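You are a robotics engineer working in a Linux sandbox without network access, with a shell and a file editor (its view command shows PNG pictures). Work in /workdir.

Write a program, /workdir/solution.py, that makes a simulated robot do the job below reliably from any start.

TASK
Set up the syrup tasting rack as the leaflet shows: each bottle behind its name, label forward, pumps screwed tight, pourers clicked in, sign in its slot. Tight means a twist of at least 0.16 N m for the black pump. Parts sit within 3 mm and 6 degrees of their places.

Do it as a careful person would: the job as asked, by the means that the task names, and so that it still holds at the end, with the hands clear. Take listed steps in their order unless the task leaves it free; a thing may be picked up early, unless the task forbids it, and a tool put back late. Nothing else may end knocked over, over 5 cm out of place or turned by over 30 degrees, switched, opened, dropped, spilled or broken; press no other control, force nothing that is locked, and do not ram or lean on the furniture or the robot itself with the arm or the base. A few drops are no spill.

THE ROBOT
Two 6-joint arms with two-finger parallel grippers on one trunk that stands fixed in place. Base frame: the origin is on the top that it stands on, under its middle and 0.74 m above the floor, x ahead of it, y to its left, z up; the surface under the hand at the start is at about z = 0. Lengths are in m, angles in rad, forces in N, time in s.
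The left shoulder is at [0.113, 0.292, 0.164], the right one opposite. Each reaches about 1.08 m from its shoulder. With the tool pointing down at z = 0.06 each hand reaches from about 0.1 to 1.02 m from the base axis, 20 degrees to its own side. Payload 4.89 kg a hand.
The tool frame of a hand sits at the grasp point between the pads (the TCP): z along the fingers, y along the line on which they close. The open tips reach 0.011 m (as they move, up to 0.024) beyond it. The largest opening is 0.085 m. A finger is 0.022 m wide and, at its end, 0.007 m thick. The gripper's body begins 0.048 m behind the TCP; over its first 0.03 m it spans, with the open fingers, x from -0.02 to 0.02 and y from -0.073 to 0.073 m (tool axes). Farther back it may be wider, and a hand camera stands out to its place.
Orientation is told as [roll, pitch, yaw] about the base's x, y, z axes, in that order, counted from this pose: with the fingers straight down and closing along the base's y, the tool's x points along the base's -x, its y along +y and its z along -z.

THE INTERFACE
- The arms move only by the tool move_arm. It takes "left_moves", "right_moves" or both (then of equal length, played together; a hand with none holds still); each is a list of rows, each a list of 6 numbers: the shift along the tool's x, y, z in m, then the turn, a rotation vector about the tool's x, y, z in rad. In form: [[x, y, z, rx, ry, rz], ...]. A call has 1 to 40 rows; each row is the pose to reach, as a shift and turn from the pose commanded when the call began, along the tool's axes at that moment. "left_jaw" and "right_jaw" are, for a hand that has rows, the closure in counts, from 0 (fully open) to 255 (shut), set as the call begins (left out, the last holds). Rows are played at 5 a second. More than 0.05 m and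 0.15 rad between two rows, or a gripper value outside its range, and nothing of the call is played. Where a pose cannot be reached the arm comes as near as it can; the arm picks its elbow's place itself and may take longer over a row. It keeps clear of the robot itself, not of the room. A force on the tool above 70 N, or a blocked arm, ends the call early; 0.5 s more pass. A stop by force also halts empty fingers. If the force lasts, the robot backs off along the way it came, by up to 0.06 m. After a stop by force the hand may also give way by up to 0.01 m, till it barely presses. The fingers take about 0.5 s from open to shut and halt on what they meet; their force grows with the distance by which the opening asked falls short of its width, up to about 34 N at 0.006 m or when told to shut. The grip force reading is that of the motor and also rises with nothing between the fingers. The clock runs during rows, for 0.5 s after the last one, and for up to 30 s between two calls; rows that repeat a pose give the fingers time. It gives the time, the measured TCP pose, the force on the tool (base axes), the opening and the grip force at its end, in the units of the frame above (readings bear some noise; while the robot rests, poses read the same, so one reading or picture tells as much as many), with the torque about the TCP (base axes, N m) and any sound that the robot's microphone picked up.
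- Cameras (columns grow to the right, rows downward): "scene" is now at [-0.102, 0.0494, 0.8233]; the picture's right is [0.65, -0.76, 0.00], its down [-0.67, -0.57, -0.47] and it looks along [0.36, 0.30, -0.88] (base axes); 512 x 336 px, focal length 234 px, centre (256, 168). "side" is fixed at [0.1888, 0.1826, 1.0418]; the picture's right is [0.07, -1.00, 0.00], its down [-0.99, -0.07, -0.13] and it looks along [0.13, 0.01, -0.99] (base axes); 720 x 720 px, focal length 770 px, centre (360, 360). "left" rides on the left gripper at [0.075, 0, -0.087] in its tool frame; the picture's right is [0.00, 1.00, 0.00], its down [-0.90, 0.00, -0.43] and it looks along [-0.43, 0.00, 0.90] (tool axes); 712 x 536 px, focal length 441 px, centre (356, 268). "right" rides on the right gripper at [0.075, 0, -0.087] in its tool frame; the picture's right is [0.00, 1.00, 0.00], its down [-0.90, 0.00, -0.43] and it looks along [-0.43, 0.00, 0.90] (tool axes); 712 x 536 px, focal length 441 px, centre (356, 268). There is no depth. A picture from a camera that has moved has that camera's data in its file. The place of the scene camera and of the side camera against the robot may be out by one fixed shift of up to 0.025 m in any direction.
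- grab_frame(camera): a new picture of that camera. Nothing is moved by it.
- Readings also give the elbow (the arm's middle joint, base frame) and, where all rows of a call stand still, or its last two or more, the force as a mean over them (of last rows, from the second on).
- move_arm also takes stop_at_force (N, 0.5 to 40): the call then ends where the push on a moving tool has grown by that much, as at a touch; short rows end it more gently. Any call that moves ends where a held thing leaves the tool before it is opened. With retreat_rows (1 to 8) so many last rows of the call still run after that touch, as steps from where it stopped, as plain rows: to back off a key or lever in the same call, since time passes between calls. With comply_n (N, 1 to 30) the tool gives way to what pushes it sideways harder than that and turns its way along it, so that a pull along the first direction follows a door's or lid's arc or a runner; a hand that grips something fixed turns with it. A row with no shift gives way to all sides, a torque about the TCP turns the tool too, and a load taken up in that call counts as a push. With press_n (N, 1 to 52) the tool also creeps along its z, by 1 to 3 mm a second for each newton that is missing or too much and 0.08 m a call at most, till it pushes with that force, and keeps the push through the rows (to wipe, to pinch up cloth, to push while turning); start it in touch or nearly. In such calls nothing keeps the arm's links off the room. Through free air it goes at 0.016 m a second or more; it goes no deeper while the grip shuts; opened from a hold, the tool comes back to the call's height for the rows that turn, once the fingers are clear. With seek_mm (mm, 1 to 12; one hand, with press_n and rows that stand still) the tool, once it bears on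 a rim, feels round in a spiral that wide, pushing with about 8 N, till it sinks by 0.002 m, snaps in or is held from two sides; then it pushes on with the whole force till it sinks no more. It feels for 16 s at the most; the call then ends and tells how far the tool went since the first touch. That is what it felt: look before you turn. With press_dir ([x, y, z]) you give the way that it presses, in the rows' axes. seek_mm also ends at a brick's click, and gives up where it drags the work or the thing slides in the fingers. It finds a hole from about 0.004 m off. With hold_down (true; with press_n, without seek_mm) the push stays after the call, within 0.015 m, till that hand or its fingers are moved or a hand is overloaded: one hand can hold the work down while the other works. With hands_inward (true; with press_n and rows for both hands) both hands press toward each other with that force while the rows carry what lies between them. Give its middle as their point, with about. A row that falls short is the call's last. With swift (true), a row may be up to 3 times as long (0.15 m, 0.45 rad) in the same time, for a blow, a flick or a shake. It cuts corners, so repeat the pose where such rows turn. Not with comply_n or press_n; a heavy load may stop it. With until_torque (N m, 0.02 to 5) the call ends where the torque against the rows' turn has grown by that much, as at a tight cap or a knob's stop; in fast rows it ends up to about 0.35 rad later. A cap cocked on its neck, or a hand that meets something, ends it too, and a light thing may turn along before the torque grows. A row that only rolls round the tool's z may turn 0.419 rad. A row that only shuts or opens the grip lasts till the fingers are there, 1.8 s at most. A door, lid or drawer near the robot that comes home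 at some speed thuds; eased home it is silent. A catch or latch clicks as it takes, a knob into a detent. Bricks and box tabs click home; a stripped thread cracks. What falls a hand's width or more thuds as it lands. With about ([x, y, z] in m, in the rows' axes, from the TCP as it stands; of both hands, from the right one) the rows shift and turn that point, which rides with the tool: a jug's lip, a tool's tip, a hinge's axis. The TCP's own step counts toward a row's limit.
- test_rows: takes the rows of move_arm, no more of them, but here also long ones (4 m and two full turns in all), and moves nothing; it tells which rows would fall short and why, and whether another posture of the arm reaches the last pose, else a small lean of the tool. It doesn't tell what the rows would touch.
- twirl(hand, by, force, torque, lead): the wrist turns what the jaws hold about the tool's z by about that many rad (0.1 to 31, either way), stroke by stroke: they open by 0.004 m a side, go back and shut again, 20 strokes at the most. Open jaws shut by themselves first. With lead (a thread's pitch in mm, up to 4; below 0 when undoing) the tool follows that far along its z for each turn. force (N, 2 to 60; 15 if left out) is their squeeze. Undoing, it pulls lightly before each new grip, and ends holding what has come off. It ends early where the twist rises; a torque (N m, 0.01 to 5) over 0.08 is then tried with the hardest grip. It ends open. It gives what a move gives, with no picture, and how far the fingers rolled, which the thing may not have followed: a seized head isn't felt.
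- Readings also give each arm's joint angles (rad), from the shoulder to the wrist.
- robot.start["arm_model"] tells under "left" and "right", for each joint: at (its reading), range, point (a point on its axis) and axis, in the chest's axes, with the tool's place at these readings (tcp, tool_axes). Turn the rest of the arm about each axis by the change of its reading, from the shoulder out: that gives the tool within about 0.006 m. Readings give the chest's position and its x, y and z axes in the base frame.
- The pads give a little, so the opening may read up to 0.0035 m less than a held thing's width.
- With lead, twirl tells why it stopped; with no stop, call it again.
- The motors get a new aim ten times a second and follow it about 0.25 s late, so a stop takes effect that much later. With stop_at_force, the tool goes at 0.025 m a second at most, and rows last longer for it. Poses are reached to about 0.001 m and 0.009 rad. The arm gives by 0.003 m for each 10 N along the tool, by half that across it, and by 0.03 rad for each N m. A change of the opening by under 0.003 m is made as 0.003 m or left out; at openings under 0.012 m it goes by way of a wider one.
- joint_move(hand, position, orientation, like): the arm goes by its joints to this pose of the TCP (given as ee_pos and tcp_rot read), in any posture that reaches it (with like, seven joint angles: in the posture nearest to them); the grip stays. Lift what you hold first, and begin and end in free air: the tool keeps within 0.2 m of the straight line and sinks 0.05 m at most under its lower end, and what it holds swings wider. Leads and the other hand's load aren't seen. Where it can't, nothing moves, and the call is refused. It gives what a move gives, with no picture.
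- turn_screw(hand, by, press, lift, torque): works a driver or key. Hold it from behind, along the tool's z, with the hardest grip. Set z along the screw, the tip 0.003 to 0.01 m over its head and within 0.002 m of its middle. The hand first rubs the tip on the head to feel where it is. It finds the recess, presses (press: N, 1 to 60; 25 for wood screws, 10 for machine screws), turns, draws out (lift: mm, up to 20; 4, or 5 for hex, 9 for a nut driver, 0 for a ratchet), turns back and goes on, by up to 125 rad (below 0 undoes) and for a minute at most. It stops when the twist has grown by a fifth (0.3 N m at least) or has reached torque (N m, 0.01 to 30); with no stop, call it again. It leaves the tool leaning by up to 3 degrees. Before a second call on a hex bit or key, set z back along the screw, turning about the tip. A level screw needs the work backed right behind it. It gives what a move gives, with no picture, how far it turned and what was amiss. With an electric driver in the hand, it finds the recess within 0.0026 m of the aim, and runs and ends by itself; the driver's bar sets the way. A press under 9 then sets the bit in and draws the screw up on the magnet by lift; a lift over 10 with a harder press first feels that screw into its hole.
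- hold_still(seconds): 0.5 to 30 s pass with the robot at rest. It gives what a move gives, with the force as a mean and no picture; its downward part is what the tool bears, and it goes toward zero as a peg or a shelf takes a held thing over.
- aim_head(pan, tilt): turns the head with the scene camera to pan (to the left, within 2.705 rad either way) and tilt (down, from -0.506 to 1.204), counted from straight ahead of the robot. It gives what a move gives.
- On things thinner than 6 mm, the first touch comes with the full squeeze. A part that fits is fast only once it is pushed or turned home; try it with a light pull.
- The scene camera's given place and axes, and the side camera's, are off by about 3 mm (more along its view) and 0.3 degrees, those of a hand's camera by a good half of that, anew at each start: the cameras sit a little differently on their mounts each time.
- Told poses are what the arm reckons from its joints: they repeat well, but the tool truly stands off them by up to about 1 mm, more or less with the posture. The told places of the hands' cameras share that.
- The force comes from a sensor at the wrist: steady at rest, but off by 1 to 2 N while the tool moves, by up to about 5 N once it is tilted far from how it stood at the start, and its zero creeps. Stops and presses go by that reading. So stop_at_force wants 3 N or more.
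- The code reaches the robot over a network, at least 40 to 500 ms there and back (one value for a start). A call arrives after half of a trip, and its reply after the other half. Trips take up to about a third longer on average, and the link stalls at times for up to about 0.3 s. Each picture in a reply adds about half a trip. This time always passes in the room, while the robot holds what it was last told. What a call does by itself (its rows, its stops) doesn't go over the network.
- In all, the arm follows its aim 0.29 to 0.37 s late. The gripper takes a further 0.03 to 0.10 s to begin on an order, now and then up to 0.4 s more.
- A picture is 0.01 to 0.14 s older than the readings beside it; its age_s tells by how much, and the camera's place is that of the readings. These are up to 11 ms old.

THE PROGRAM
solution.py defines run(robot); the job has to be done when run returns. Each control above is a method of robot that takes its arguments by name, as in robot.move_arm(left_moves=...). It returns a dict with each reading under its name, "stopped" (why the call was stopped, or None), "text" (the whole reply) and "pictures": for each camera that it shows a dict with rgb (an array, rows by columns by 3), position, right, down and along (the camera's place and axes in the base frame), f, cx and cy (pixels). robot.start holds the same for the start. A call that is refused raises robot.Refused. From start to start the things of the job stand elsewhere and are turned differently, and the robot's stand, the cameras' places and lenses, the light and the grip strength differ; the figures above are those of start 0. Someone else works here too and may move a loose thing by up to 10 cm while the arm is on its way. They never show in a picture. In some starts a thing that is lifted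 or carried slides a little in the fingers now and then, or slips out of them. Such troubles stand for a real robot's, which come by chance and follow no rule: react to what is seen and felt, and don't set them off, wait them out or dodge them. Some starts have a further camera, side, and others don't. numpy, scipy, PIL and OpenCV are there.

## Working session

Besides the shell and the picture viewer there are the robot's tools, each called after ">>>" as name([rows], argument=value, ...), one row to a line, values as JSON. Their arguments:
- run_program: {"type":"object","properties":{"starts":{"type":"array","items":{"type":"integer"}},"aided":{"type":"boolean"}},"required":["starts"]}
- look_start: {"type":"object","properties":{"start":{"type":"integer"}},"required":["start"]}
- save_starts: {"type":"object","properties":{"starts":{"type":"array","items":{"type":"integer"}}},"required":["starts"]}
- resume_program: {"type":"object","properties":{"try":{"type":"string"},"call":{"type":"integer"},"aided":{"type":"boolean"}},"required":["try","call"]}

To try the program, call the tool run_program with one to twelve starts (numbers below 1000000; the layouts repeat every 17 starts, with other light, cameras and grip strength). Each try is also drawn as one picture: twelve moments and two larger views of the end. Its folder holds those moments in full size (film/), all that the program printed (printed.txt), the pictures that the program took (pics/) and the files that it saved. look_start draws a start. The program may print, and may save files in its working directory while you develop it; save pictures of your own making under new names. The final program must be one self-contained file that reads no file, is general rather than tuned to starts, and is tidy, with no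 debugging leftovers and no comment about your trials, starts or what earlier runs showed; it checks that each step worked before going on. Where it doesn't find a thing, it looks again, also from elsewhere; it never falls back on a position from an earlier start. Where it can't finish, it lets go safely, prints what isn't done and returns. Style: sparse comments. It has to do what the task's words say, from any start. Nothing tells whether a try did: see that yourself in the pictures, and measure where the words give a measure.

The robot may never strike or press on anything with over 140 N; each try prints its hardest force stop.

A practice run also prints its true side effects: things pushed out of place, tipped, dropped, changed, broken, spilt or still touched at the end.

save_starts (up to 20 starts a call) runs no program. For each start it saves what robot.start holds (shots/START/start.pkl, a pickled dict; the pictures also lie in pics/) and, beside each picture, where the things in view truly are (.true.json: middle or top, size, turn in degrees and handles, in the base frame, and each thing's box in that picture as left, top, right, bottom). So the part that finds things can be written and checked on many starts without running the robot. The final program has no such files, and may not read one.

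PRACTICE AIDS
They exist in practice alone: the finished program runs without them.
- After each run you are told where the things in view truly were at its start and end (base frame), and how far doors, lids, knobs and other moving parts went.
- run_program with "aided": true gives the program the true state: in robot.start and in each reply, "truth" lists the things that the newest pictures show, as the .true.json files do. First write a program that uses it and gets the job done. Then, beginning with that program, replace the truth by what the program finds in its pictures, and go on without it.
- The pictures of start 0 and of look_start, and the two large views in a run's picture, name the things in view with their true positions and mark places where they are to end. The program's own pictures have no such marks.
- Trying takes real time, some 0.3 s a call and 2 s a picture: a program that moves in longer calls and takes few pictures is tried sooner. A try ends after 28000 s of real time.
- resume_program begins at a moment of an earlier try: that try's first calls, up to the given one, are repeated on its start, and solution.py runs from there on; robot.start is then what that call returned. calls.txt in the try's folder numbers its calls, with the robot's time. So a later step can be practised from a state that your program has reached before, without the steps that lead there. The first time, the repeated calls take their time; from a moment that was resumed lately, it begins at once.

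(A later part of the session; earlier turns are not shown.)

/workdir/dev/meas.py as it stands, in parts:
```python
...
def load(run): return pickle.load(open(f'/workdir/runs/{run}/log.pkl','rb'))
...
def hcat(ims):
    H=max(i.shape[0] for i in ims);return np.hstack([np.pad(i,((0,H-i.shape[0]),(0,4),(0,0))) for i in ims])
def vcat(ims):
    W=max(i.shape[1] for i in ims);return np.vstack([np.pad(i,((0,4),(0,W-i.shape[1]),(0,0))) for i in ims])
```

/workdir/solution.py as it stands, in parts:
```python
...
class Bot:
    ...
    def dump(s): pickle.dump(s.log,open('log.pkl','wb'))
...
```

View /workdir/v/a.png

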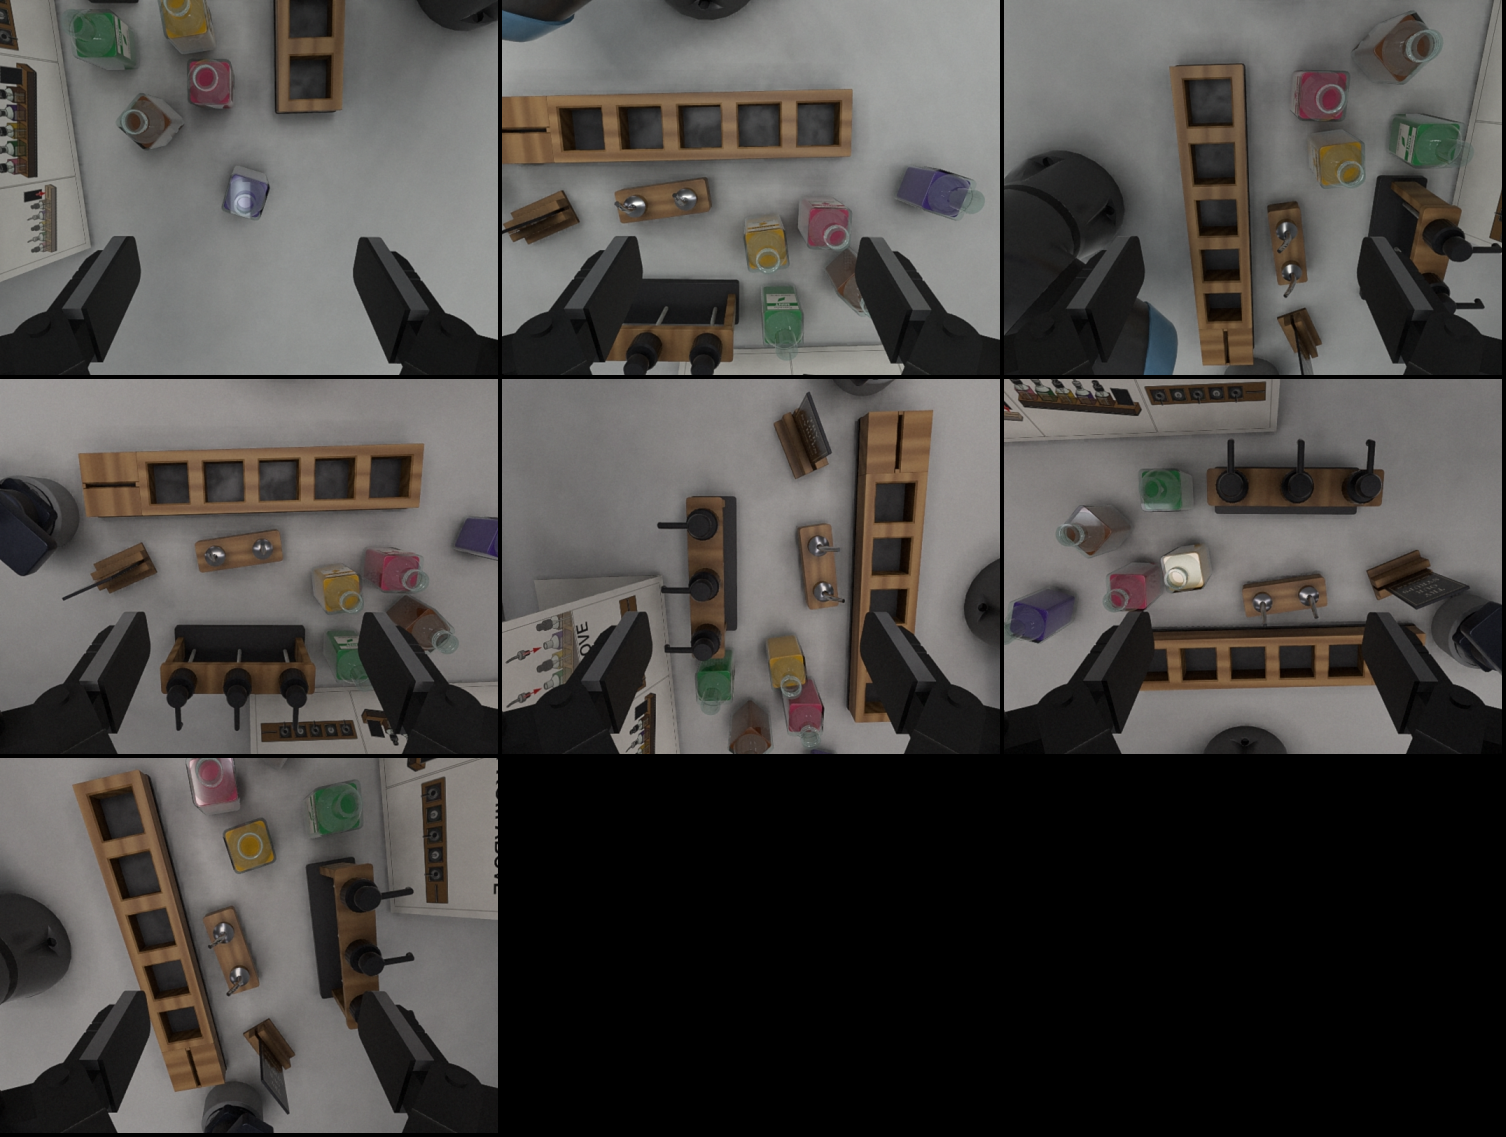

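```bash
cd /workdir && python3 - <<'E'
exec(open('dev/meas.py').read())
import glob
for s in range(17):
    T={}
    for f in glob.glob(f'shots/{s}/**/*.true.json',recursive=True):
        d=json.load(open(f)); d=d if isinstance(d,list) else d.get('things',d)
        for t in d: T[(t['name'],tuple(t['centre']))]=t
    T=list(T.values())
    g=lambda n:[t for t in T if n in t['name']]
    r=g('tasting rack')[0];c=np.array(r['centre'][:2]);a=np.radians(r['yaw']);u=np.array([np.cos(a),np.sin(a)])
    rr=lambda p:'%3d/%3d'%(1000*np.hypot(p[0]-.06,p[1]+.42),1000*np.hypot(p[0]-.06,p[1]-.42))
    print(s,int(r['yaw']),'P',[rr(c+u*x) for x in(-.18,-.108,-.036,.036,.108)],'B',[rr(g(n)[0]['centre']) if g(n) else None for n in('rose','mint','mango','blueb','caram')],'sg',[int(t['yaw']) for t in g('tasting sign')],'blk',[int(t['yaw']) for t in g('pourer')],'pump',[int(t['yaw']) for t in g('black pump')])
E
```

```text
0 -101 P ['853/201', '781/204', '709/230', '638/274', '566/327'] B ['793/314', '834/433', '722/349', '915/305', '922/394'] sg [-108] blk [-73, -73, -73] pump [77, 77, 77]
1 -135 P ['849/280', '785/244', '722/224', '661/228', '603/252'] B ['767/382', '656/489', '687/349', '874/400', '782/476'] sg [-144] blk [-143, -143, -143] pump [43, 43, 43]
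2 -136 P ['802/293', '738/267', '675/258', '614/268', '556/297'] B ['757/391', '694/487', '681/395', '889/406', '680/573'] sg [-134] blk [-128, -128, -128] pump [32, 32, 32]
3 -132 P ['853/261', '788/227', '724/212', '662/220', '602/250'] B ['771/393', '694/502', '705/346', '870/417', '851/523'] sg [-148] blk [-131, -131, -131] pump [42, 42, 42]
4 -141 P ['878/258', '819/208', '762/173', '709/164', '658/185'] B ['802/352', '714/427', '709/346', '892/366', '709/514'] sg [-146] blk [-127, -127, -127] pump [15, 15, 15]
5 -131 P ['811/261', '746/238', '681/236', '618/256', '558/292'] B ['688/384', '613/488', '612/346', '823/390', '705/486'] sg [-126] blk [-135, -135, -135] pump [45, 45, 45]
6 -122 P ['832/230', '763/214', '695/221', '627/249', '561/293'] B ['762/391', '671/482', '678/380', '897/453', '807/489'] sg [-135] blk [-129, -129, -129] pump [36, 36, 36]
7 -130 P ['881/252', '816/212', '751/191', '688/196', '627/226'] B ['770/358', '730/450', '705/302', '869/388', '840/471'] sg [-149] blk [-139, -139, -139] pump [83, 83, 83]
8 -133 P ['829/247', '765/217', '703/209', '642/225', '584/261'] B ['789/359', '706/465', '712/361', '929/403', '810/448'] sg [-111] blk [-126, -126] pump [45, 45, 45]
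9 -148 P ['858/313', '802/261', '748/221', '697/199', '651/203'] B ['784/400', '634/483', '677/377', '864/428', '738/523'] sg [-129] blk [-134, -134, -134] pump [54, 54, 54]
10 -145 P ['854/310', '795/262', '739/227', '685/211', '636/219'] B ['765/370', '709/470', '696/352', '855/422', '793/544'] sg [-138] blk [-135, -135, -135] pump [68, 68, 68]
11 -139 P ['817/284', '755/251', '695/235', '637/240', '583/266'] B ['778/396', '712/480', '696/374', '945/389', '794/483'] sg [-135] blk [-137, -137, -137] pump [42, 42, 42]
12 -134 P ['793/288', '728/266', '664/263', '602/278', '543/310'] B ['788/402', '720/502', '678/397', '868/351', '928/471'] sg [-142] blk [-143, -143, -143] pump [45, 45, 45]
13 -130 P ['889/289', '822/249', '756/225', '692/223', '629/243'] B ['788/372', '668/488', '707/373', '918/458', '809/519'] sg [-117] blk [-151, -151, -151] pump [55, 55, 55]
14 -144 P ['847/304', '788/258', '731/226', '677/214', '627/226'] B ['767/384', '649/455', '697/366', '875/480', '758/537'] sg [-132] blk [-143, -143, -143] pump [59, 59, 59]
15 -144 P ['810/298', '751/260', '694/238', '640/237', '590/257'] B ['774/392', '645/456', '698/363', '861/442', '826/514'] sg [-157] blk [-131, -131, -131] pump [44, 44, 44]
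16 -124 P ['823/235', '754/219', '687/226', '620/253', '555/296'] B ['785/407', '707/512', '717/374', '912/433', '800/540'] sg [-148] blk [-133, -133, -133] pump [44, 44, 44]
```

```bash
cd /workdir && python3 - <<'E'
exec(open('dev/meas.py').read())
L=load('005_start12')+load('009_start12')
print([(i,e['tag'],e['cam']) for i,e in enumerate(L)])
L=[e for e in L if e['cam']=='right']
ims=[np.ascontiguousarray(e['pic']['rgb'][...,::-1]) for e in L]
ims=[cv2.resize(i,None,fx=0.55,fy=0.55,interpolation=cv2.INTER_AREA) for i in ims][:16]
cv2.imwrite('v/a.png',vcat([hcat(ims[i:i+4]) for i in range(0,len(ims),4)]))
E
```

```text
[(0, 'pre mango', 'right'), (1, 'grip mango', 'right'), (2, '', 'right'), (3, '', 'right'), (4, '', 'right'), (5, '', 'right'), (6, 'pre mint', 'right'), (7, 'grip mint', 'right'), (8, '', 'right'), (9, '', 'right'), (10, '', 'right'), (11, '', 'right'), (12, 'pre pump', 'right'), (13, 'grip pump', 'right'), (14, '', 'right'), (15, '', 'right'), (16, 'in', 'right'), (17, '', 'right'), (18, '', 'right'), (19, '', 'right'), (20, '', 'right'), (21, '', 'right'), (22, '', 'right'), (23, '', 'right'), (24, '', 'right'), (25, '', 'right'), (26, 'pre pourer', 'right'), (27, 'grip pourer', 'right'), (28, '', 'right'), (29, '', 'right'), (30, '', 'right'), (31, '', 'right'), (32, '', 'right')]
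```

View /workdir/v/a.png

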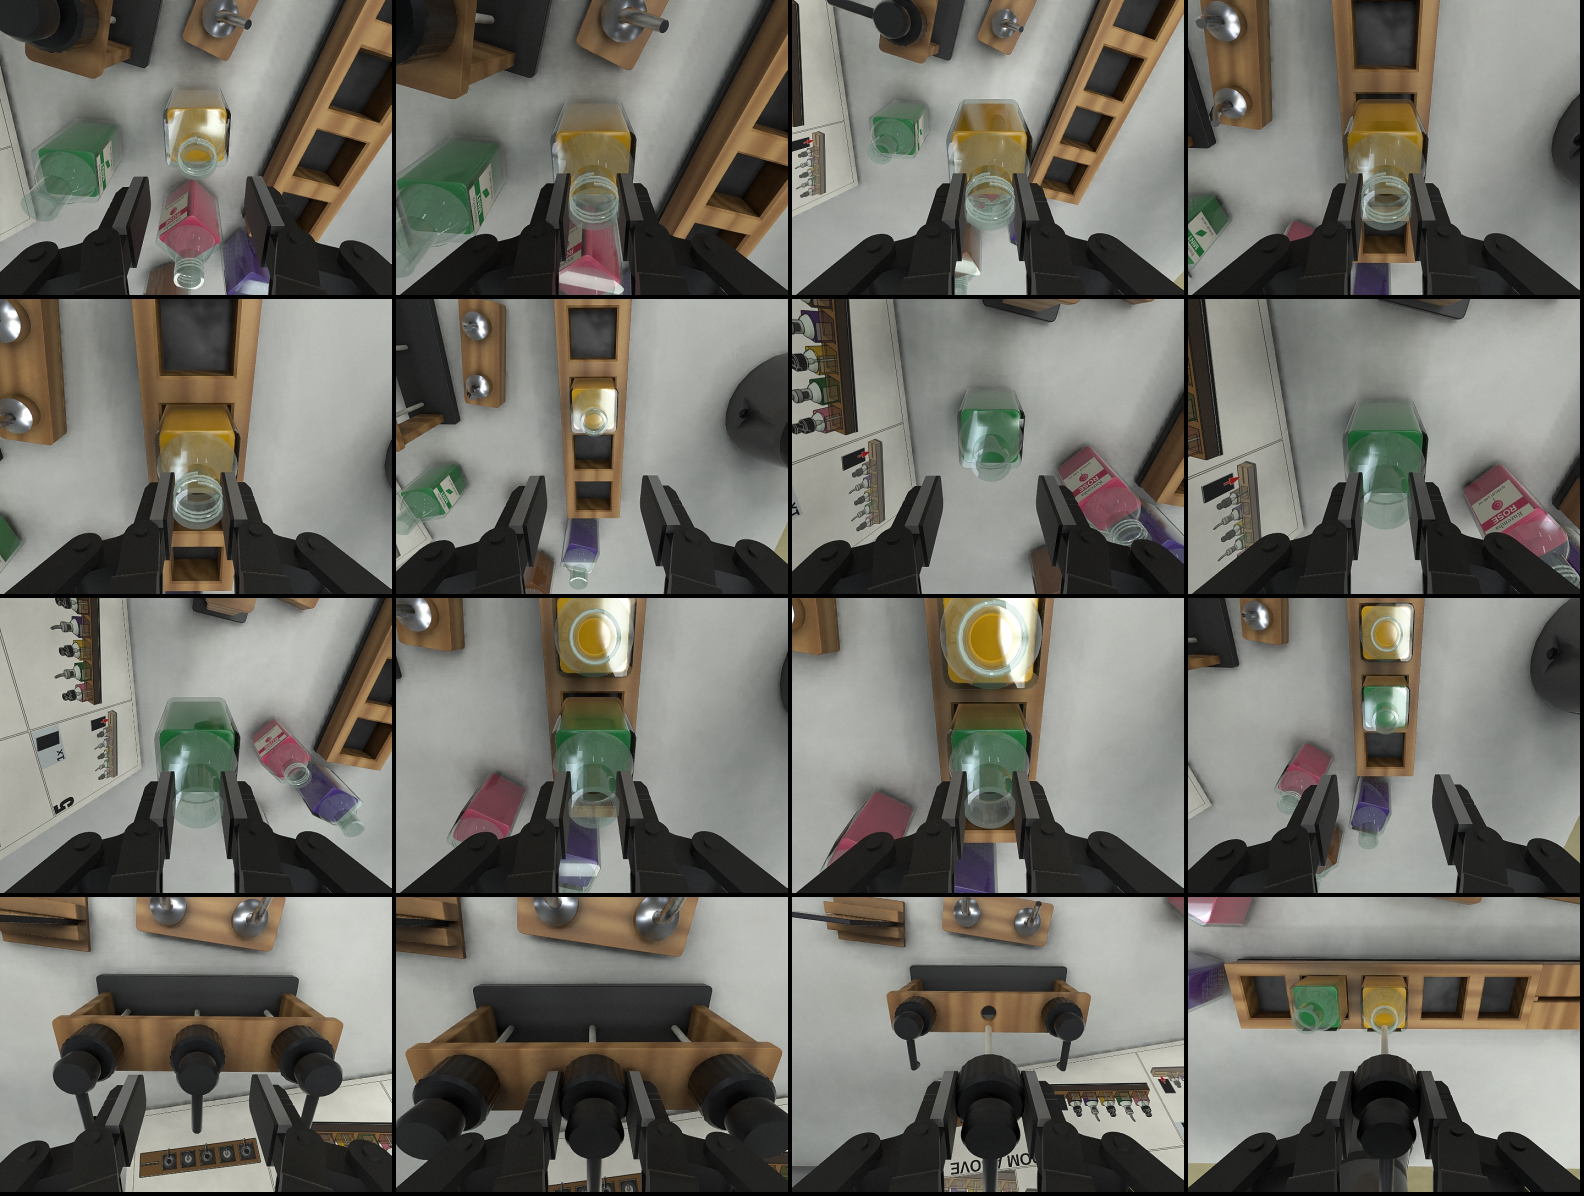

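```bash
mkdir -p /workdir/src && cd /workdir && cat > src/a_geom.py <<'E'
"""Sets up the syrup tasting rack: bottles first, then pumps, pourers and the sign."""
import cv2
import numpy as np
from scipy.spatial.transform import Rotation

rad = np.radians
inv = np.linalg.inv
norm = np.linalg.norm


class Trouble(Exception):
    """A step could not be done."""


# ---------------------------------------------------------------- poses (4 x 4)

def pose(rotation=np.eye(3), position=(0, 0, 0)):
    result = np.eye(4)
    result[:3, :3] = rotation
    result[:3, 3] = position
    return result


def shift(x=0.0, y=0.0, z=0.0):
    return pose(position=(x, y, z))


def turn(x=0.0, y=0.0, z=0.0):
    return pose(Rotation.from_rotvec((x, y, z)).as_matrix())


def upright(x, y, z, yaw):
    return shift(x, y, z) @ turn(z=yaw)


def as_row(p):
    return np.r_[p[:3, 3], Rotation.from_matrix(p[:3, :3]).as_rotvec()]


def from_row(row):
    return shift(*row[:3]) @ turn(*row[3:])


def apply(p, points):
    return np.asarray(points) @ p[:3, :3].T + p[:3, 3]


def yaw_of(p):
    return np.arctan2(p[1, 0] - p[0, 1], p[0, 0] + p[1, 1])


def wrap(angle):
    return (angle + np.pi) % (2 * np.pi) - np.pi


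def apart(a, b):
    return norm(a[:2, 3] - b[:2, 3])


def at_height(p, z):
    return shift(z=z - p[2, 3]) @ p


DOWN = turn(y=np.pi)
E
cat > src/b_arm.py <<'E'


# ---------------------------------------------------------------- arms

MIRROR = np.diag([1.0, -1, 1, 1])
FLANGE = pose(np.array([[-1.0, 0, 0], [0, 0, 1], [0, 1, 0]]))
RIGHT_BASE = np.array([0.06, -0.42, 0.164])
UPPER, FORE, OFFSET, WRIST, TOOL = 0.425, 0.392, 0.134, 0.1, 0.242
ROLL_LIMIT = 2.98
FULL_OPENING = 0.085
TRAVEL_Z = 0.29
PARKED = {"left": (-2.6, 0.0, 1.4, 1.4, 1.571, -1.0), "right": (0.3, 0.0, 1.5, 1.5, 1.571, 0.0)}


def forward(hand, q):
    p = (shift(*RIGHT_BASE) @ turn(z=q[0]) @ shift(y=OFFSET) @ turn(y=q[1]) @ shift(z=UPPER)
         @ turn(y=q[2]) @ shift(z=FORE) @ turn(y=-q[3]) @ shift(x=WRIST) @ turn(x=-q[4])
         @ shift(y=TOOL) @ turn(y=q[5]) @ FLANGE)
    return MIRROR @ p @ MIRROR if hand == "left" else p


def joints_for(hand, p):
    """Joint angles in the elbow-up posture, or None where the elbow would be about straight."""
    if hand == "left":
        p = MIRROR @ p @ MIRROR
    w = p[:3, 3] - TOOL * p[:3, 2] - RIGHT_BASE
    if np.hypot(w[0], w[1]) <= OFFSET:
        return None
    pan = np.arctan2(w[1], w[0]) - np.arcsin(OFFSET / np.hypot(w[0], w[1]))
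    z, w = apply(turn(z=-pan), [p[:3, 2], w])
    tilt, pitch = np.arccos(np.clip(z[1], -1, 1)), np.arctan2(-z[0], -z[2])
    x, y = w[0] - WRIST * np.cos(pitch), w[2] + WRIST * np.sin(pitch)
    c = (x * x + y * y - UPPER ** 2 - FORE ** 2) / (2 * UPPER * FORE)
    if abs(c) > np.cos(0.2):
        return None
    elbow = np.arccos(c)
    lift = np.arctan2(x, y) - np.arctan2(FORE * np.sin(elbow), UPPER + FORE * c)
    rest = inv(turn(z=pan) @ turn(y=pitch) @ turn(x=-tilt)) @ p @ FLANGE.T
    return np.array([wrap(pan), lift, elbow, lift + elbow - pitch, tilt, np.arctan2(rest[0, 2], rest[0, 0])])


class Arm:
    def __init__(self, rig, hand):
        self.rig, self.hand = rig, hand
        self.base = RIGHT_BASE[:2] * (1, -1 if hand == "left" else 1)
        self.aim = self.pose()
        self.parked = False

    def read(self, name):
        return np.array(self.rig.reading[f"{self.hand}_{name}"])

    def pose(self):
        return pose(Rotation.from_euler("xyz", self.read("tcp_rot")).as_matrix(), self.read("ee_pos")) @ DOWN

    def joints(self):
        return np.delete(self.read("joint angles"), 2)

    def eased(self, p):
        """The pose, leant outward as far as it takes to be in reach."""
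        out = p[:2, 3] - self.base
        out = out / norm(out)
        for lean in np.arange(0, 0.7, 0.01):
            leant = pose(turn(lean * out[1], -lean * out[0])[:3, :3] @ p[:3, :3], p[:3, 3])
            if joints_for(self.hand, leant) is not None:
                return leant
        raise Trouble(f"a place is beyond the reach of the {self.hand} arm")

    def serves(self, p, height=0.0):
        """Whether the hand can work at this tool pose and straight above it up to the given height."""
        low, high = (joints_for(self.hand, at_height(p, z)) for z in (p[2, 3], max(height, p[2, 3])))
        if low is None or high is None or abs(low[5]) > ROLL_LIMIT:
            return False
        return norm(p[:2, 3] - RIGHT_BASE[:2] * (1, -1)) > (0.215 if self.hand == "left" else 0.13)

    def play(self, poses, opening=None, **options):
        """Plays tool poses as rows; returns why the robot stopped, or None."""
        for i in range(0, len(poses), 20):
            part = poses[i:i + 20]
            order = {f"{self.hand}_moves": [as_row(inv(self.aim) @ p).tolist() for p in part]}
            if opening is not None:
                order[f"{self.hand}_jaw"] = int(round(255 * (1 - opening / FULL_OPENING)))
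            self.rig.reading = self.rig.robot.move_arm(**order, **options)
            stopped = self.rig.reading["stopped"]
            error = as_row(inv(part[-1]) @ self.pose())
            if stopped or "press_n" in options or norm(error[:3]) > 0.012:
                self.aim = self.pose()
            else:
                self.aim = part[-1] @ from_row(error * (0 if options.get("stop_at_force") else 0.25))
            if stopped:
                return stopped
        return None

    def line(self, goal, step=0.03, sweep=0.12, **options):
        row = as_row(inv(self.aim) @ goal)
        count = int(max(norm(row[:3]) / step, norm(row[3:]) / sweep)) + 1
        return self.play([self.aim @ from_row(row * k / count) for k in range(1, count + 1)], **options)

    def jaws(self, opening):
        self.play([self.aim] * 3, opening)
        return float(self.read("opening"))

    def follow(self, path, **options):
        """Plays path(t), t from 0 to 1, in as many rows as the limits ask."""
        count = 1
        while True:
            poses = [path(k / count) for k in range(count + 1)]
            steps = np.array([as_row(inv(a) @ b) for a, b in zip([self.aim] + poses[1:], poses[1:])])
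            excess = max(norm(steps[:, :3], axis=1).max() / 0.036, norm(steps[:, 3:], axis=1).max() / 0.125)
            if excess <= 1 or count > 150:
                return self.play(poses[1:], **options)
            count = max(count + 1, int(count * min(excess, 3)))

    def glide(self, goal, **options):
        """Straight to the goal, the wrist turning the way that its range allows."""
        start, now, then = self.aim, self.joints(), joints_for(self.hand, self.eased(goal))
        yaws = [yaw_of(p @ DOWN) for p in (start, goal)]
        swing = (then[0] - then[5] - now[0] + now[5]) * (1 if self.hand == "right" else -1)
        swing += wrap(yaws[1] - yaws[0] - swing)
        first, last = (pose((turn(z=-yaw) @ p)[:3, :3]) for yaw, p in zip(yaws, (start, goal)))
        tilt = as_row(inv(first) @ last)
        return self.follow(lambda t: self.eased(
            upright(*(start[:3, 3] + t * (goal[:3, 3] - start[:3, 3])), yaws[0] + t * swing)
            @ first @ from_row(tilt * t)), **options)

    def swing(self, q, **options):
        now = self.joints()
        return self.follow(lambda t: forward(self.hand, now + t * (np.array(q) - now)), **options)

    def rise(self, z=TRAVEL_Z):
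        return self.glide(at_height(self.aim, z)) if self.aim[2, 3] < z - 0.003 else None

    def travel(self, goal, z=TRAVEL_Z, opening=None):
        """Up, across and down to the goal; returns why the robot stopped, or None."""
        self.rig.make_room(self)
        above = at_height(goal, max(z, goal[2, 3]))
        if self.parked:
            self.parked = False
            stopped = self.swing(joints_for(self.hand, self.eased(at_height(above, max(0.33, above[2, 3])))),
                                 opening=opening)
        else:
            stopped = self.rise(z) or self.glide(above, opening=opening)
        if not stopped and norm(self.aim[:3, 3] - goal[:3, 3]) > 0.003:
            stopped = self.glide(goal)
        return stopped

    def park(self):
        if not self.parked:
            self.rise(0.33)
            if self.swing(PARKED[self.hand]):
                raise Trouble(f"the {self.hand} arm cannot get out of the way")
            self.parked = True


class Rig:
    def __init__(self, robot):
        self.robot, self.reading = robot, robot.start
        self.arms = [Arm(self, "right"), Arm(self, "left")]
        self.right, self.left = self.arms

    def make_room(self, arm):
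        (self.left if arm is self.right else self.right).park()

    def heard(self, sound):
        return any(sound in line for line in self.reading["text"].splitlines() if line.startswith("heard"))
E
cat > dev/t_kin.py <<'E'
exec(open('/workdir/dev/base.py').read())
fk0,ik0=fk,ik
exec(open('/workdir/src/a_geom.py').read()+open('/workdir/src/b_arm.py').read())
rng=np.random.default_rng(0)
for h in('left','right'):
    for i in range(3):
        q=np.array([0.5,0.3,1.4,1.5,1.4,0.3])+rng.normal(size=6)*.2
        p,R=fk0(h,q);P=forward(h,q)
        print(np.abs(P-pose(R,p)).max().round(9),np.abs(joints_for(h,P)-q).max().round(9))
print(forward('right',PARKED['right']).round(3),forward('left',PARKED['left']).round(3), DOWN.round(3))
import time;t=time.time()
for i in range(100): joints_for('left',P)
print((time.time()-t)/100)
E
python3 dev/t_kin.py
```

```text
0.0 0.0
0.0 0.0
0.0 0.0
0.0 0.0
0.0 0.0
0.0 0.0
[[-0.955 -0.296  0.     0.49 ]
 [-0.296  0.955 -0.    -0.147]
 [ 0.    -0.    -1.     0.375]
 [ 0.     0.     0.     1.   ]] [[ 0.029 -1.    -0.    -0.288]
 [-1.    -0.029 -0.     0.785]
 [ 0.     0.    -1.     0.414]
 [ 0.     0.     0.     1.   ]] [[-1.  0.  0.  0.]
 [ 0.  1.  0.  0.]
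 [-0.  0. -1.  0.]
 [ 0.  0.  0.  1.]]
7.736444473266602e-05
```

```bash
cd /workdir && python3 - <<'E'
exec(open('/workdir/src/a_geom.py').read()+open('/workdir/src/b_arm.py').read())
print(joints_for('right',upright(0.32,-0.25,0.38,0.3)@DOWN).round(2))
E
sed -i 's/"right": (0.3, 0.0, 1.5, 1.5, 1.571, 0.0)/"right": (0.13, -0.57, 1.91, 1.34, 1.571, -0.17)/' src/b_arm.py
cat > dev/aid1.py <<'E'

import pickle
POCKETS = (-0.180, -0.108, -0.036, 0.036, 0.108)
FLAVOURS = ("rose", "mint", "mango", "blueberry", "caramel")
class Kind:
    def __init__(s, **k): s.__dict__.update(k)
BOTTLE = Kind(name='bottle', grip=0.118, yaws=(90, 75, 105), open=0.05, width=0.024, hover=0.20, clear=0.24, entry=0.030, seat=0.010)
PUMP = Kind(name='pump', grip=0.026, yaws=(-90, 90), open=0.055, width=0.034, hover=0.20, clear=0.24, entry=0.088, seat=0.1142)
POURER = Kind(name='pourer', grip=0.025, yaws=(-90,), open=0.046, width=0.028, hover=0.18, clear=0.20, entry=0.018, seat=0.122)
SIGN = Kind(name='sign', grip=0.106, yaws=(0, 180), open=0.03, width=0.004, hover=0.19, clear=0.20, entry=0.030, seat=0.010)
class Part:
    def __init__(s, name, kind, x): s.name, s.kind, s.seat, s.pose = name, kind, shift(x, 0, kind.seat), None
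def truth_pose(t):
    n=t['name'];c=t['centre'];P=upright(*c,rad(t['yaw']))
    if 'bottle' in n: return P@shift(z=-0.056)
    if n=='black pump': return P@shift(0,0.014,0.0195)
    if n=='steel pourer': return P@shift(0,0.0015,-0.020)
    if n=='tasting sign': return P@shift(z=-0.055)
    return at_height(P,0)
class Job(Rig):
    def __init__(s, robot):
        super().__init__(robot); s.log=[]; s.T=robot.start['truth']
        s.parts=[Part(n,BOTTLE,x) for n,x in zip(FLAVOURS,POCKETS)]+[Part('black pump',PUMP,x) for x in POCKETS[::2]]+[Part('steel pourer',POURER,x) for x in POCKETS[1::2]]+[Part('tasting sign',SIGN,0.183)]
    def snap(s,arm,tag,part=None):
        g=s.robot.grab_frame(camera=arm.hand);s.T=g['truth'];pic=dict(g['pictures'][arm.hand])
        pic['rgb']=cv2.imencode('.png',pic['rgb'])[1]
        s.log.append(dict(tag=tag,cam=arm.hand,pic=pic,tool=arm.pose(),opening=float(arm.read('opening')),truth=s.T,part=part and part.name,time=s.reading['time']))
        for t in s.T:
            if t['name']=='tasting rack': s.rack=truth_pose(t)
    def near(s,part,where):
        c=[(truth_pose(t),t) for t in s.T if part.name in t['name']]
        if not c: return None,None
        return min(c,key=lambda a:norm(a[0][:3,3]-where[:3,3]))
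    def note(s,*a): print('%5.1f'%s.reading['time'],*a)
    def view(s,arm,cam,az,off):
        R=turn(z=rad(az))@turn(y=0.444-off)@DOWN
        st=arm.travel(shift(*cam)@R@shift(-0.075,0,0.087))
        if st: s.note('view',st)
        s.snap(arm,'survey')
    def survey(s):
        s.reading=s.robot.aim_head(pan=-0.6,tilt=1.0)
        seen={}
        s.right.parked=True
        for arm,views in((s.left,[((0.40,0.36,0.44),45,0.2),((0.26,0.30,0.42),-45,0.15)]),(s.right,[((0.24,0.03,0.45),45,0.2),((0.20,0.22,0.45),-45,0.2),((0.36,0.10,0.45),135,0.2),((0.36,0.22,0.43),215,0.3)])):
            for v in views:
                s.view(arm,*v)
                for t in s.T: seen[(t['name'],tuple(t['centre']))]=t
        left=list(seen.values())
        for p in s.parts:
            t=[t for t in left if p.name in t['name']][0];left.remove(t);p.pose=truth_pose(t)
    def plan(s,part,goal):
        k=part.kind
        for arm in s.arms:
            for a in k.yaws:
                grip=upright(0,0,k.grip,rad(a))@DOWN
                if arm.serves(part.pose@grip,k.clear) and (goal is None or arm.serves(goal@grip,k.clear)): return arm,grip
        return None,None
    def held(s,arm,part,grip,tag):
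        s.snap(arm,tag,part)
        P,t=s.near(part,arm.pose()@inv(grip))
        if P is None: s.note('held: not in view',part.name);return grip
        d=as_row(inv(arm.pose()@inv(grip))@P)
        if norm(d[:3])>0.002 or abs(d[5])>0.03 or t['tilt']>1: s.note('   held',part.name,tag,(d[:3]*1000).round(1),'yaw',np.degrees(d[5]).round(1),'tilt',t['tilt'],'o',arm.read('opening'))
        return inv(P)@arm.pose() if tag!='lifted' else grip
    def take(s,part,goal):
        k=part.kind
        for attempt in range(5):
            arm,grip=s.plan(part,goal)
            if arm is None: arm,grip=s.plan(part,None)
            if arm is None: raise Trouble('no hand for '+part.name)
            st=arm.travel(at_height(part.pose@grip,k.hover),z=0.24,opening=k.open)
            if st: s.note('travel',st)
            s.snap(arm,'hover',part)
            P,t=s.near(part,part.pose);old,part.pose=part.pose,P
            if t['tilt']>5: raise Trouble(f'{part.name} tilted {t}')
            if apart(old,P)>0.004 or abs(wrap(yaw_of(old)-yaw_of(P)))>0.1: s.note('MOVED at hover',part.name,old[:3,3],P[:3,3],np.degrees(wrap(yaw_of(P)-yaw_of(old))).round());continue
            tool=P@grip
            arm.line(shift(z=0.045)@tool)
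            st=arm.line(tool,step=0.01,stop_at_force=5)
            s.snap(arm,'around',part)
            P,t=s.near(part,part.pose);old,part.pose=part.pose,P
            if st or apart(old,P)>0.004: s.note('MOVED at grip',part.name,st,old[:3,3],P[:3,3]);arm.rise(k.hover);continue
            o=arm.jaws(0.0)
            if abs(o-k.width)>0.004: s.note('bad grip',part.name,o);arm.jaws(k.open);arm.rise(k.hover);continue
            grip=s.held(arm,part,grip,'gripped')
            st=arm.line(shift(z=k.entry+0.01)@arm.aim,step=0.012) or arm.rise(0.24)
            if st: s.note('lift',part.name,st,s.reading['text'][-150:]);s.held(arm,part,grip,'lost');arm.jaws(k.open);s.robot.hold_still(seconds=1);arm.rise();s.snap(arm,'lost',part);part.pose,t=s.near(part,part.pose);s.note(t);continue
            s.held(arm,part,grip,'lifted')
            return arm,grip
        raise Trouble('could not take '+part.name)
    def put(s,arm,part,grip,goal):
        k=part.kind
        st=arm.travel(shift(z=k.entry+0.015)@goal()@grip)
        if st:
            s.note('carry',part.name,st,arm.pose()[:3,3].round(3),s.reading['text'][-150:]);s.reading=s.robot.hold_still(seconds=1);s.snap(arm,'lost',part);part.pose,t=s.near(part,arm.pose());s.note(t)
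            return False
        grip=s.held(arm,part,grip,'over')
        arm.line(shift(z=k.entry+0.008)@goal()@grip)
        if k is PUMP:
            st=arm.line(shift(z=0.015)@goal()@grip,step=0.01,stop_at_force=5)
            grip=s.held(arm,part,grip,'in')
        st=arm.line(shift(z=-0.006)@goal()@grip,step=0.004,stop_at_force=6 if k is not POURER else 4)
        dz=(arm.pose()@inv(grip))[2,3]-goal()[2,3]
        if abs(dz)>0.002 or not st or k is SIGN: s.note('seat',part.name,'dz',round(dz*1000,1),st and st[:50],arm.read('contact_force'))
        if dz>0.006: raise Trouble('not seated')
        if k is PUMP: s.screw(arm,part,grip)
        if k is POURER:
            for i in range(8):
                arm.line(shift(z=-0.002)@arm.aim)
                if s.heard('snap'): break
            else: s.note('no snap',arm.read('contact_force'))
            arm.line(shift(z=0.002*i)@arm.aim)
        arm.jaws(k.open)
        arm.rise(0.215);s.snap(arm,'placed',part)
        P,t=s.near(part,goal());part.pose=P;d=as_row(inv(goal())@P)
        if norm(d[:2])>0.002 or abs(d[5])>0.05 or k is PUMP: s.note('placed',part.name,arm.hand,(d[:3]*1000).round(1),np.degrees(d[5]).round(1),t['tilt'])
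        return True
    def screw(s,arm,part,grip):
        sign=1 if arm.hand=='right' else -1
        roll=arm.joints()[5]*sign
        mid=np.clip(roll,-2.95+np.pi/2,2.95-np.pi/2);end=mid+np.pi/2
        axis=inv(grip)[:3,3]*(1,1,0)
        left=6*np.pi
        while True:
            roll=arm.joints()[5]*sign
            by=min(end-roll,left+0.3);y0=yaw_of(arm.pose()@DOWN);a=arm.aim;n=int(by/0.2)+1
            st=arm.play([a@shift(*axis)@turn(z=by*i/n)@shift(*-axis) for i in range(1,n+1)],press_n=4,until_torque=0.12)
            done=(arm.joints()[5]*sign-roll);left-=done
            if st or left<0.3: break
            F=arm.read('contact_force')
            if norm(F[:2])>4: s.note('side force',F)
            arm.jaws(0.055);c=arm.pose()@shift(*axis);arm.line(shift(z=0.045)@arm.aim)
            a=arm.aim;arm.follow(lambda t:a@turn(z=-np.pi*t))
            z=part.seat[2,3]+0.026-0.003*(6*np.pi-left)/2/np.pi
            goal=s.rack@part.seat;axis=np.zeros(3)
            st=arm.line(upright(goal[0,3],goal[1,3],z,yaw_of(arm.aim@DOWN))@DOWN,step=0.015)
            if st: s.note('regrip',st)
            arm.jaws(0)
        T=[]
        for i in range(14):
            arm.line(arm.aim@shift(*axis)@turn(z=0.03)@shift(*-axis));T.append(float(arm.read('torque')[2]))
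            if abs(T[-1])>0.4: break
        s.note('screwed left',np.degrees(left).round(),st and st[:30],T)
    def work(s):
        s.survey()
        for part in s.parts:
            goal=lambda:s.rack@part.seat
            try:
                for attempt in range(3):
                    arm,grip=s.take(part,goal())
                    if not arm.serves(goal()@grip,part.kind.clear):
                        s.note('RELAY',part.name);spot=at_height(s.parts[0].first,0)
                        s.put(arm,part,grip,lambda:spot);continue
                    if part is s.parts[0]: part.first=part.pose
                    if s.put(arm,part,grip,goal): break
                    arm.jaws(part.kind.open)
            except Trouble as e:
                s.note('TROUBLE',part.name,e);break
        s.right.rise();s.left.rise()
def run(robot):
    job=Job(robot)
    try: job.work()
    finally: pickle.dump(job.log,open('log.pkl','wb'))
E
cat src/a_geom.py src/b_arm.py dev/aid1.py > solution.py; df -h /workdir | tail -1
```

```text
[ 0.13 -0.5   1.85  1.35  1.57 -0.17]
/dev/vda        252G  2.0G   80G   3% /
```

>>> run_program(starts=[12], aided=true)

```text
start 12: the program ran to its end; ended at 770 s after 438 calls; force stops 0; side effects: none; picture: runs/013_start12/film.png
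truly, at the start (base frame, m): tasting rack middle [0.208, 0.196, 0.02], turned -134.0 degrees; rose sample bottle middle [0.435, 0.274, 0.056], turned 13.0 degrees; mint sample bottle middle [0.489, 0.159, 0.056], turned -123.0 degrees; mango sample bottle middle [0.377, 0.18, 0.056], turned -118.0 degrees; blueberry sample bottle middle [0.409, 0.375, 0.056], turned 118.0 degrees; caramel sample bottle middle [0.53, 0.381, 0.056], turned 88.0 degrees; tasting sign middle [0.191, -0.014, 0.061], turned -142.0 degrees; black pump middle [0.408, 0.065, 0.084], turned 45.0 degrees; black pump middle [0.359, 0.017, 0.084], turned 45.0 degrees; black pump middle [0.311, -0.031, 0.084], turned 45.0 degrees; steel pourer middle [0.321, 0.116, 0.045], turned -143.0 degrees; steel pourer middle [0.268, 0.076, 0.045], turned -143.0 degrees; pump stand middle [0.349, 0.027, 0.052], turned -45.0 degrees; leaflet middle [0.588, -0.017, 0.133], turned -124.0 degrees; pourer block middle [0.295, 0.095, 0.013], turned -143.0 degrees; sign rest middle [0.191, -0.014, 0.013], turned -142.0 degrees
truly, at the end (base frame, m): tasting rack middle [0.208, 0.196, 0.02], turned -134.0 degrees; rose sample bottle middle [0.333, 0.326, 0.066], turned -136.0 degrees; mint sample bottle middle [0.283, 0.274, 0.066], turned -134.0 degrees; mango sample bottle middle [0.233, 0.222, 0.066], turned -136.0 degrees; blueberry sample bottle middle [0.183, 0.171, 0.066], turned -134.0 degrees; caramel sample bottle middle [0.133, 0.118, 0.066], turned -136.0 degrees; tasting sign middle [0.082, 0.064, 0.065], turned -134.0 degrees; black pump middle [0.323, 0.336, 0.086], turned -137.0 degrees; black pump middle [0.223, 0.232, 0.086], turned -137.0 degrees; black pump middle [0.123, 0.128, 0.086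], turned -136.0 degrees; steel pourer middle [0.282, 0.275, 0.142], turned -134.0 degrees; steel pourer middle [0.182, 0.172, 0.142], turned -134.0 degrees; sign rest middle [0.191, -0.014, 0.013], turned -142.0 degrees; pourer block middle [0.296, 0.095, 0.013], turned -143.0 degrees; pump stand middle [0.349, 0.027, 0.052], turned -45.0 degrees
284.9 side force [-4.1 -0.7  2.6]
363.7 screwed left 13.0 stopped in row 9 (right hand): [0.03, 0.05, 0.09, 0.25, 0.26, 0.29, 0.32, 0.32, 0.3, 0.31, 0.65]
366.8 placed black pump right [ 0.1 -0.5 -8.7] -3.0 0
474.9 side force [-2.6 -3.4  3.3]
518.0 screwed left 11.0 stopped in row 10 (right hand) [0.05, 0.05, 0.06, 0.28, 0.32, 0.31, 0.32, 0.3, 0.59]
521.0 placed black pump right [ 0.4 -0.2 -8.7] -3.0 0
674.2 screwed left 12.0 stopped in row 9 (right hand): [0.05, 0.07, 0.07, 0.26, 0.29, 0.32, 0.33, 0.31, 0.32, 0.46]
677.3 placed black pump right [ 0.4  0.1 -8.7] -2.0 0
764.7 seat tasting sign dz -0.6 stopped in row 11 (right hand): the force on the t [0.5 0.1 1.2]
```

View /workdir/runs/013_start12/film.png

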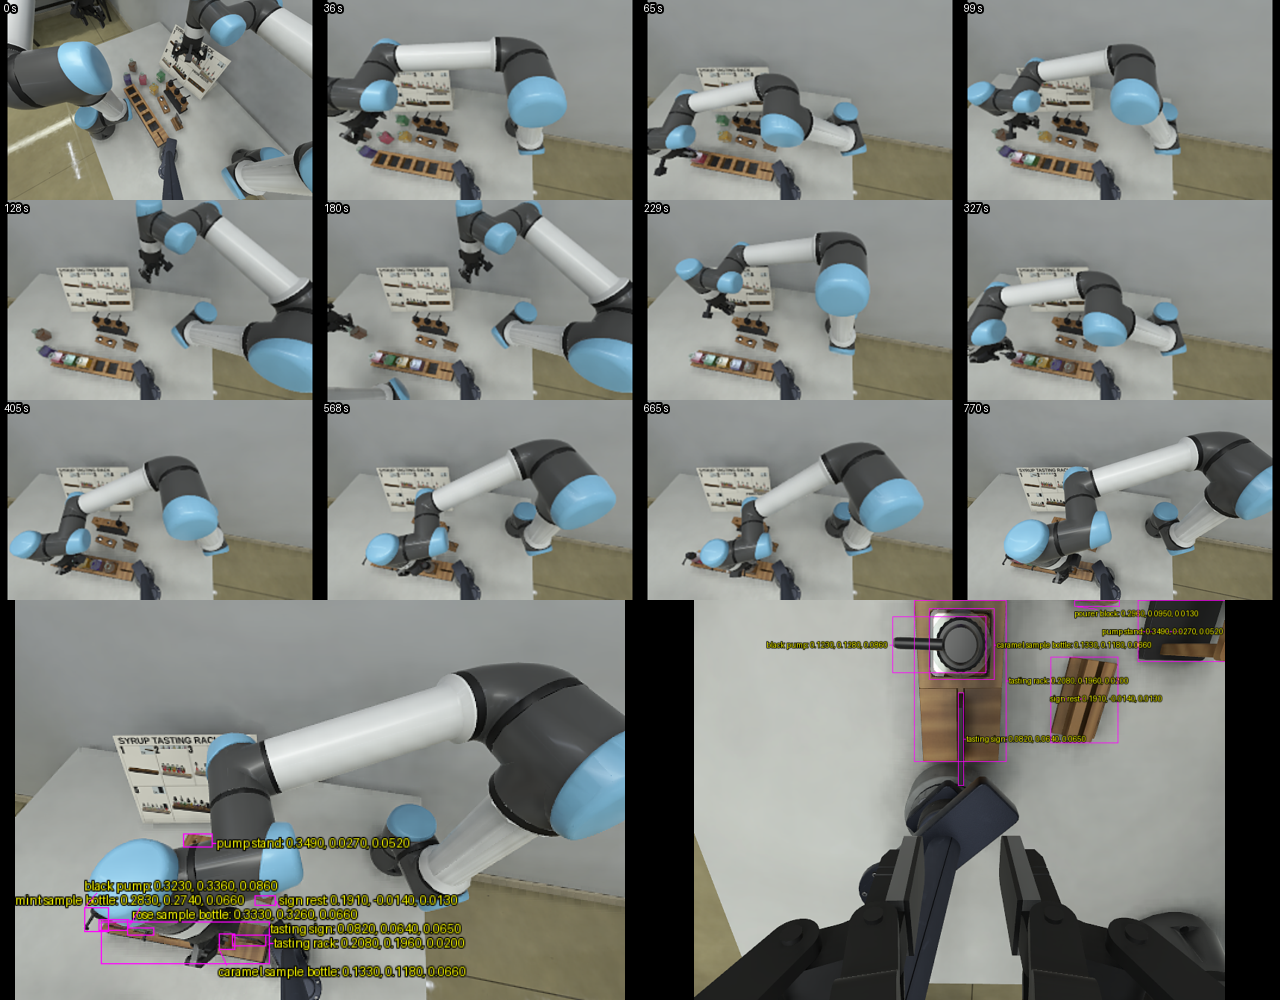

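```bash
cd /workdir && ls -la runs/013_start12 && du -sh runs/013_start12
```

```text
total 37600
drwxr-xr-x  4 agent agent     4096 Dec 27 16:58 .
drwxr-xr-x 29 agent agent     4096 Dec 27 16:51 ..
-rw-r--r--  1 agent agent     9170 Jan  1  1970 calls.txt
drwxr-xr-x  2 agent agent     4096 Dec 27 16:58 film
-rw-r--r--  1 agent agent  1229862 Jan  1  1970 film.png
-rw-r--r--  1 agent agent 37215900 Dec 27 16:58 log.pkl
drwxr-xr-x  2 agent agent     4096 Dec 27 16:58 pics
-rw-r--r--  1 agent agent      673 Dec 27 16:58 printed.txt
-rw-r--r--  1 agent agent    17870 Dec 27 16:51 solution.py
77M	runs/013_start12
```

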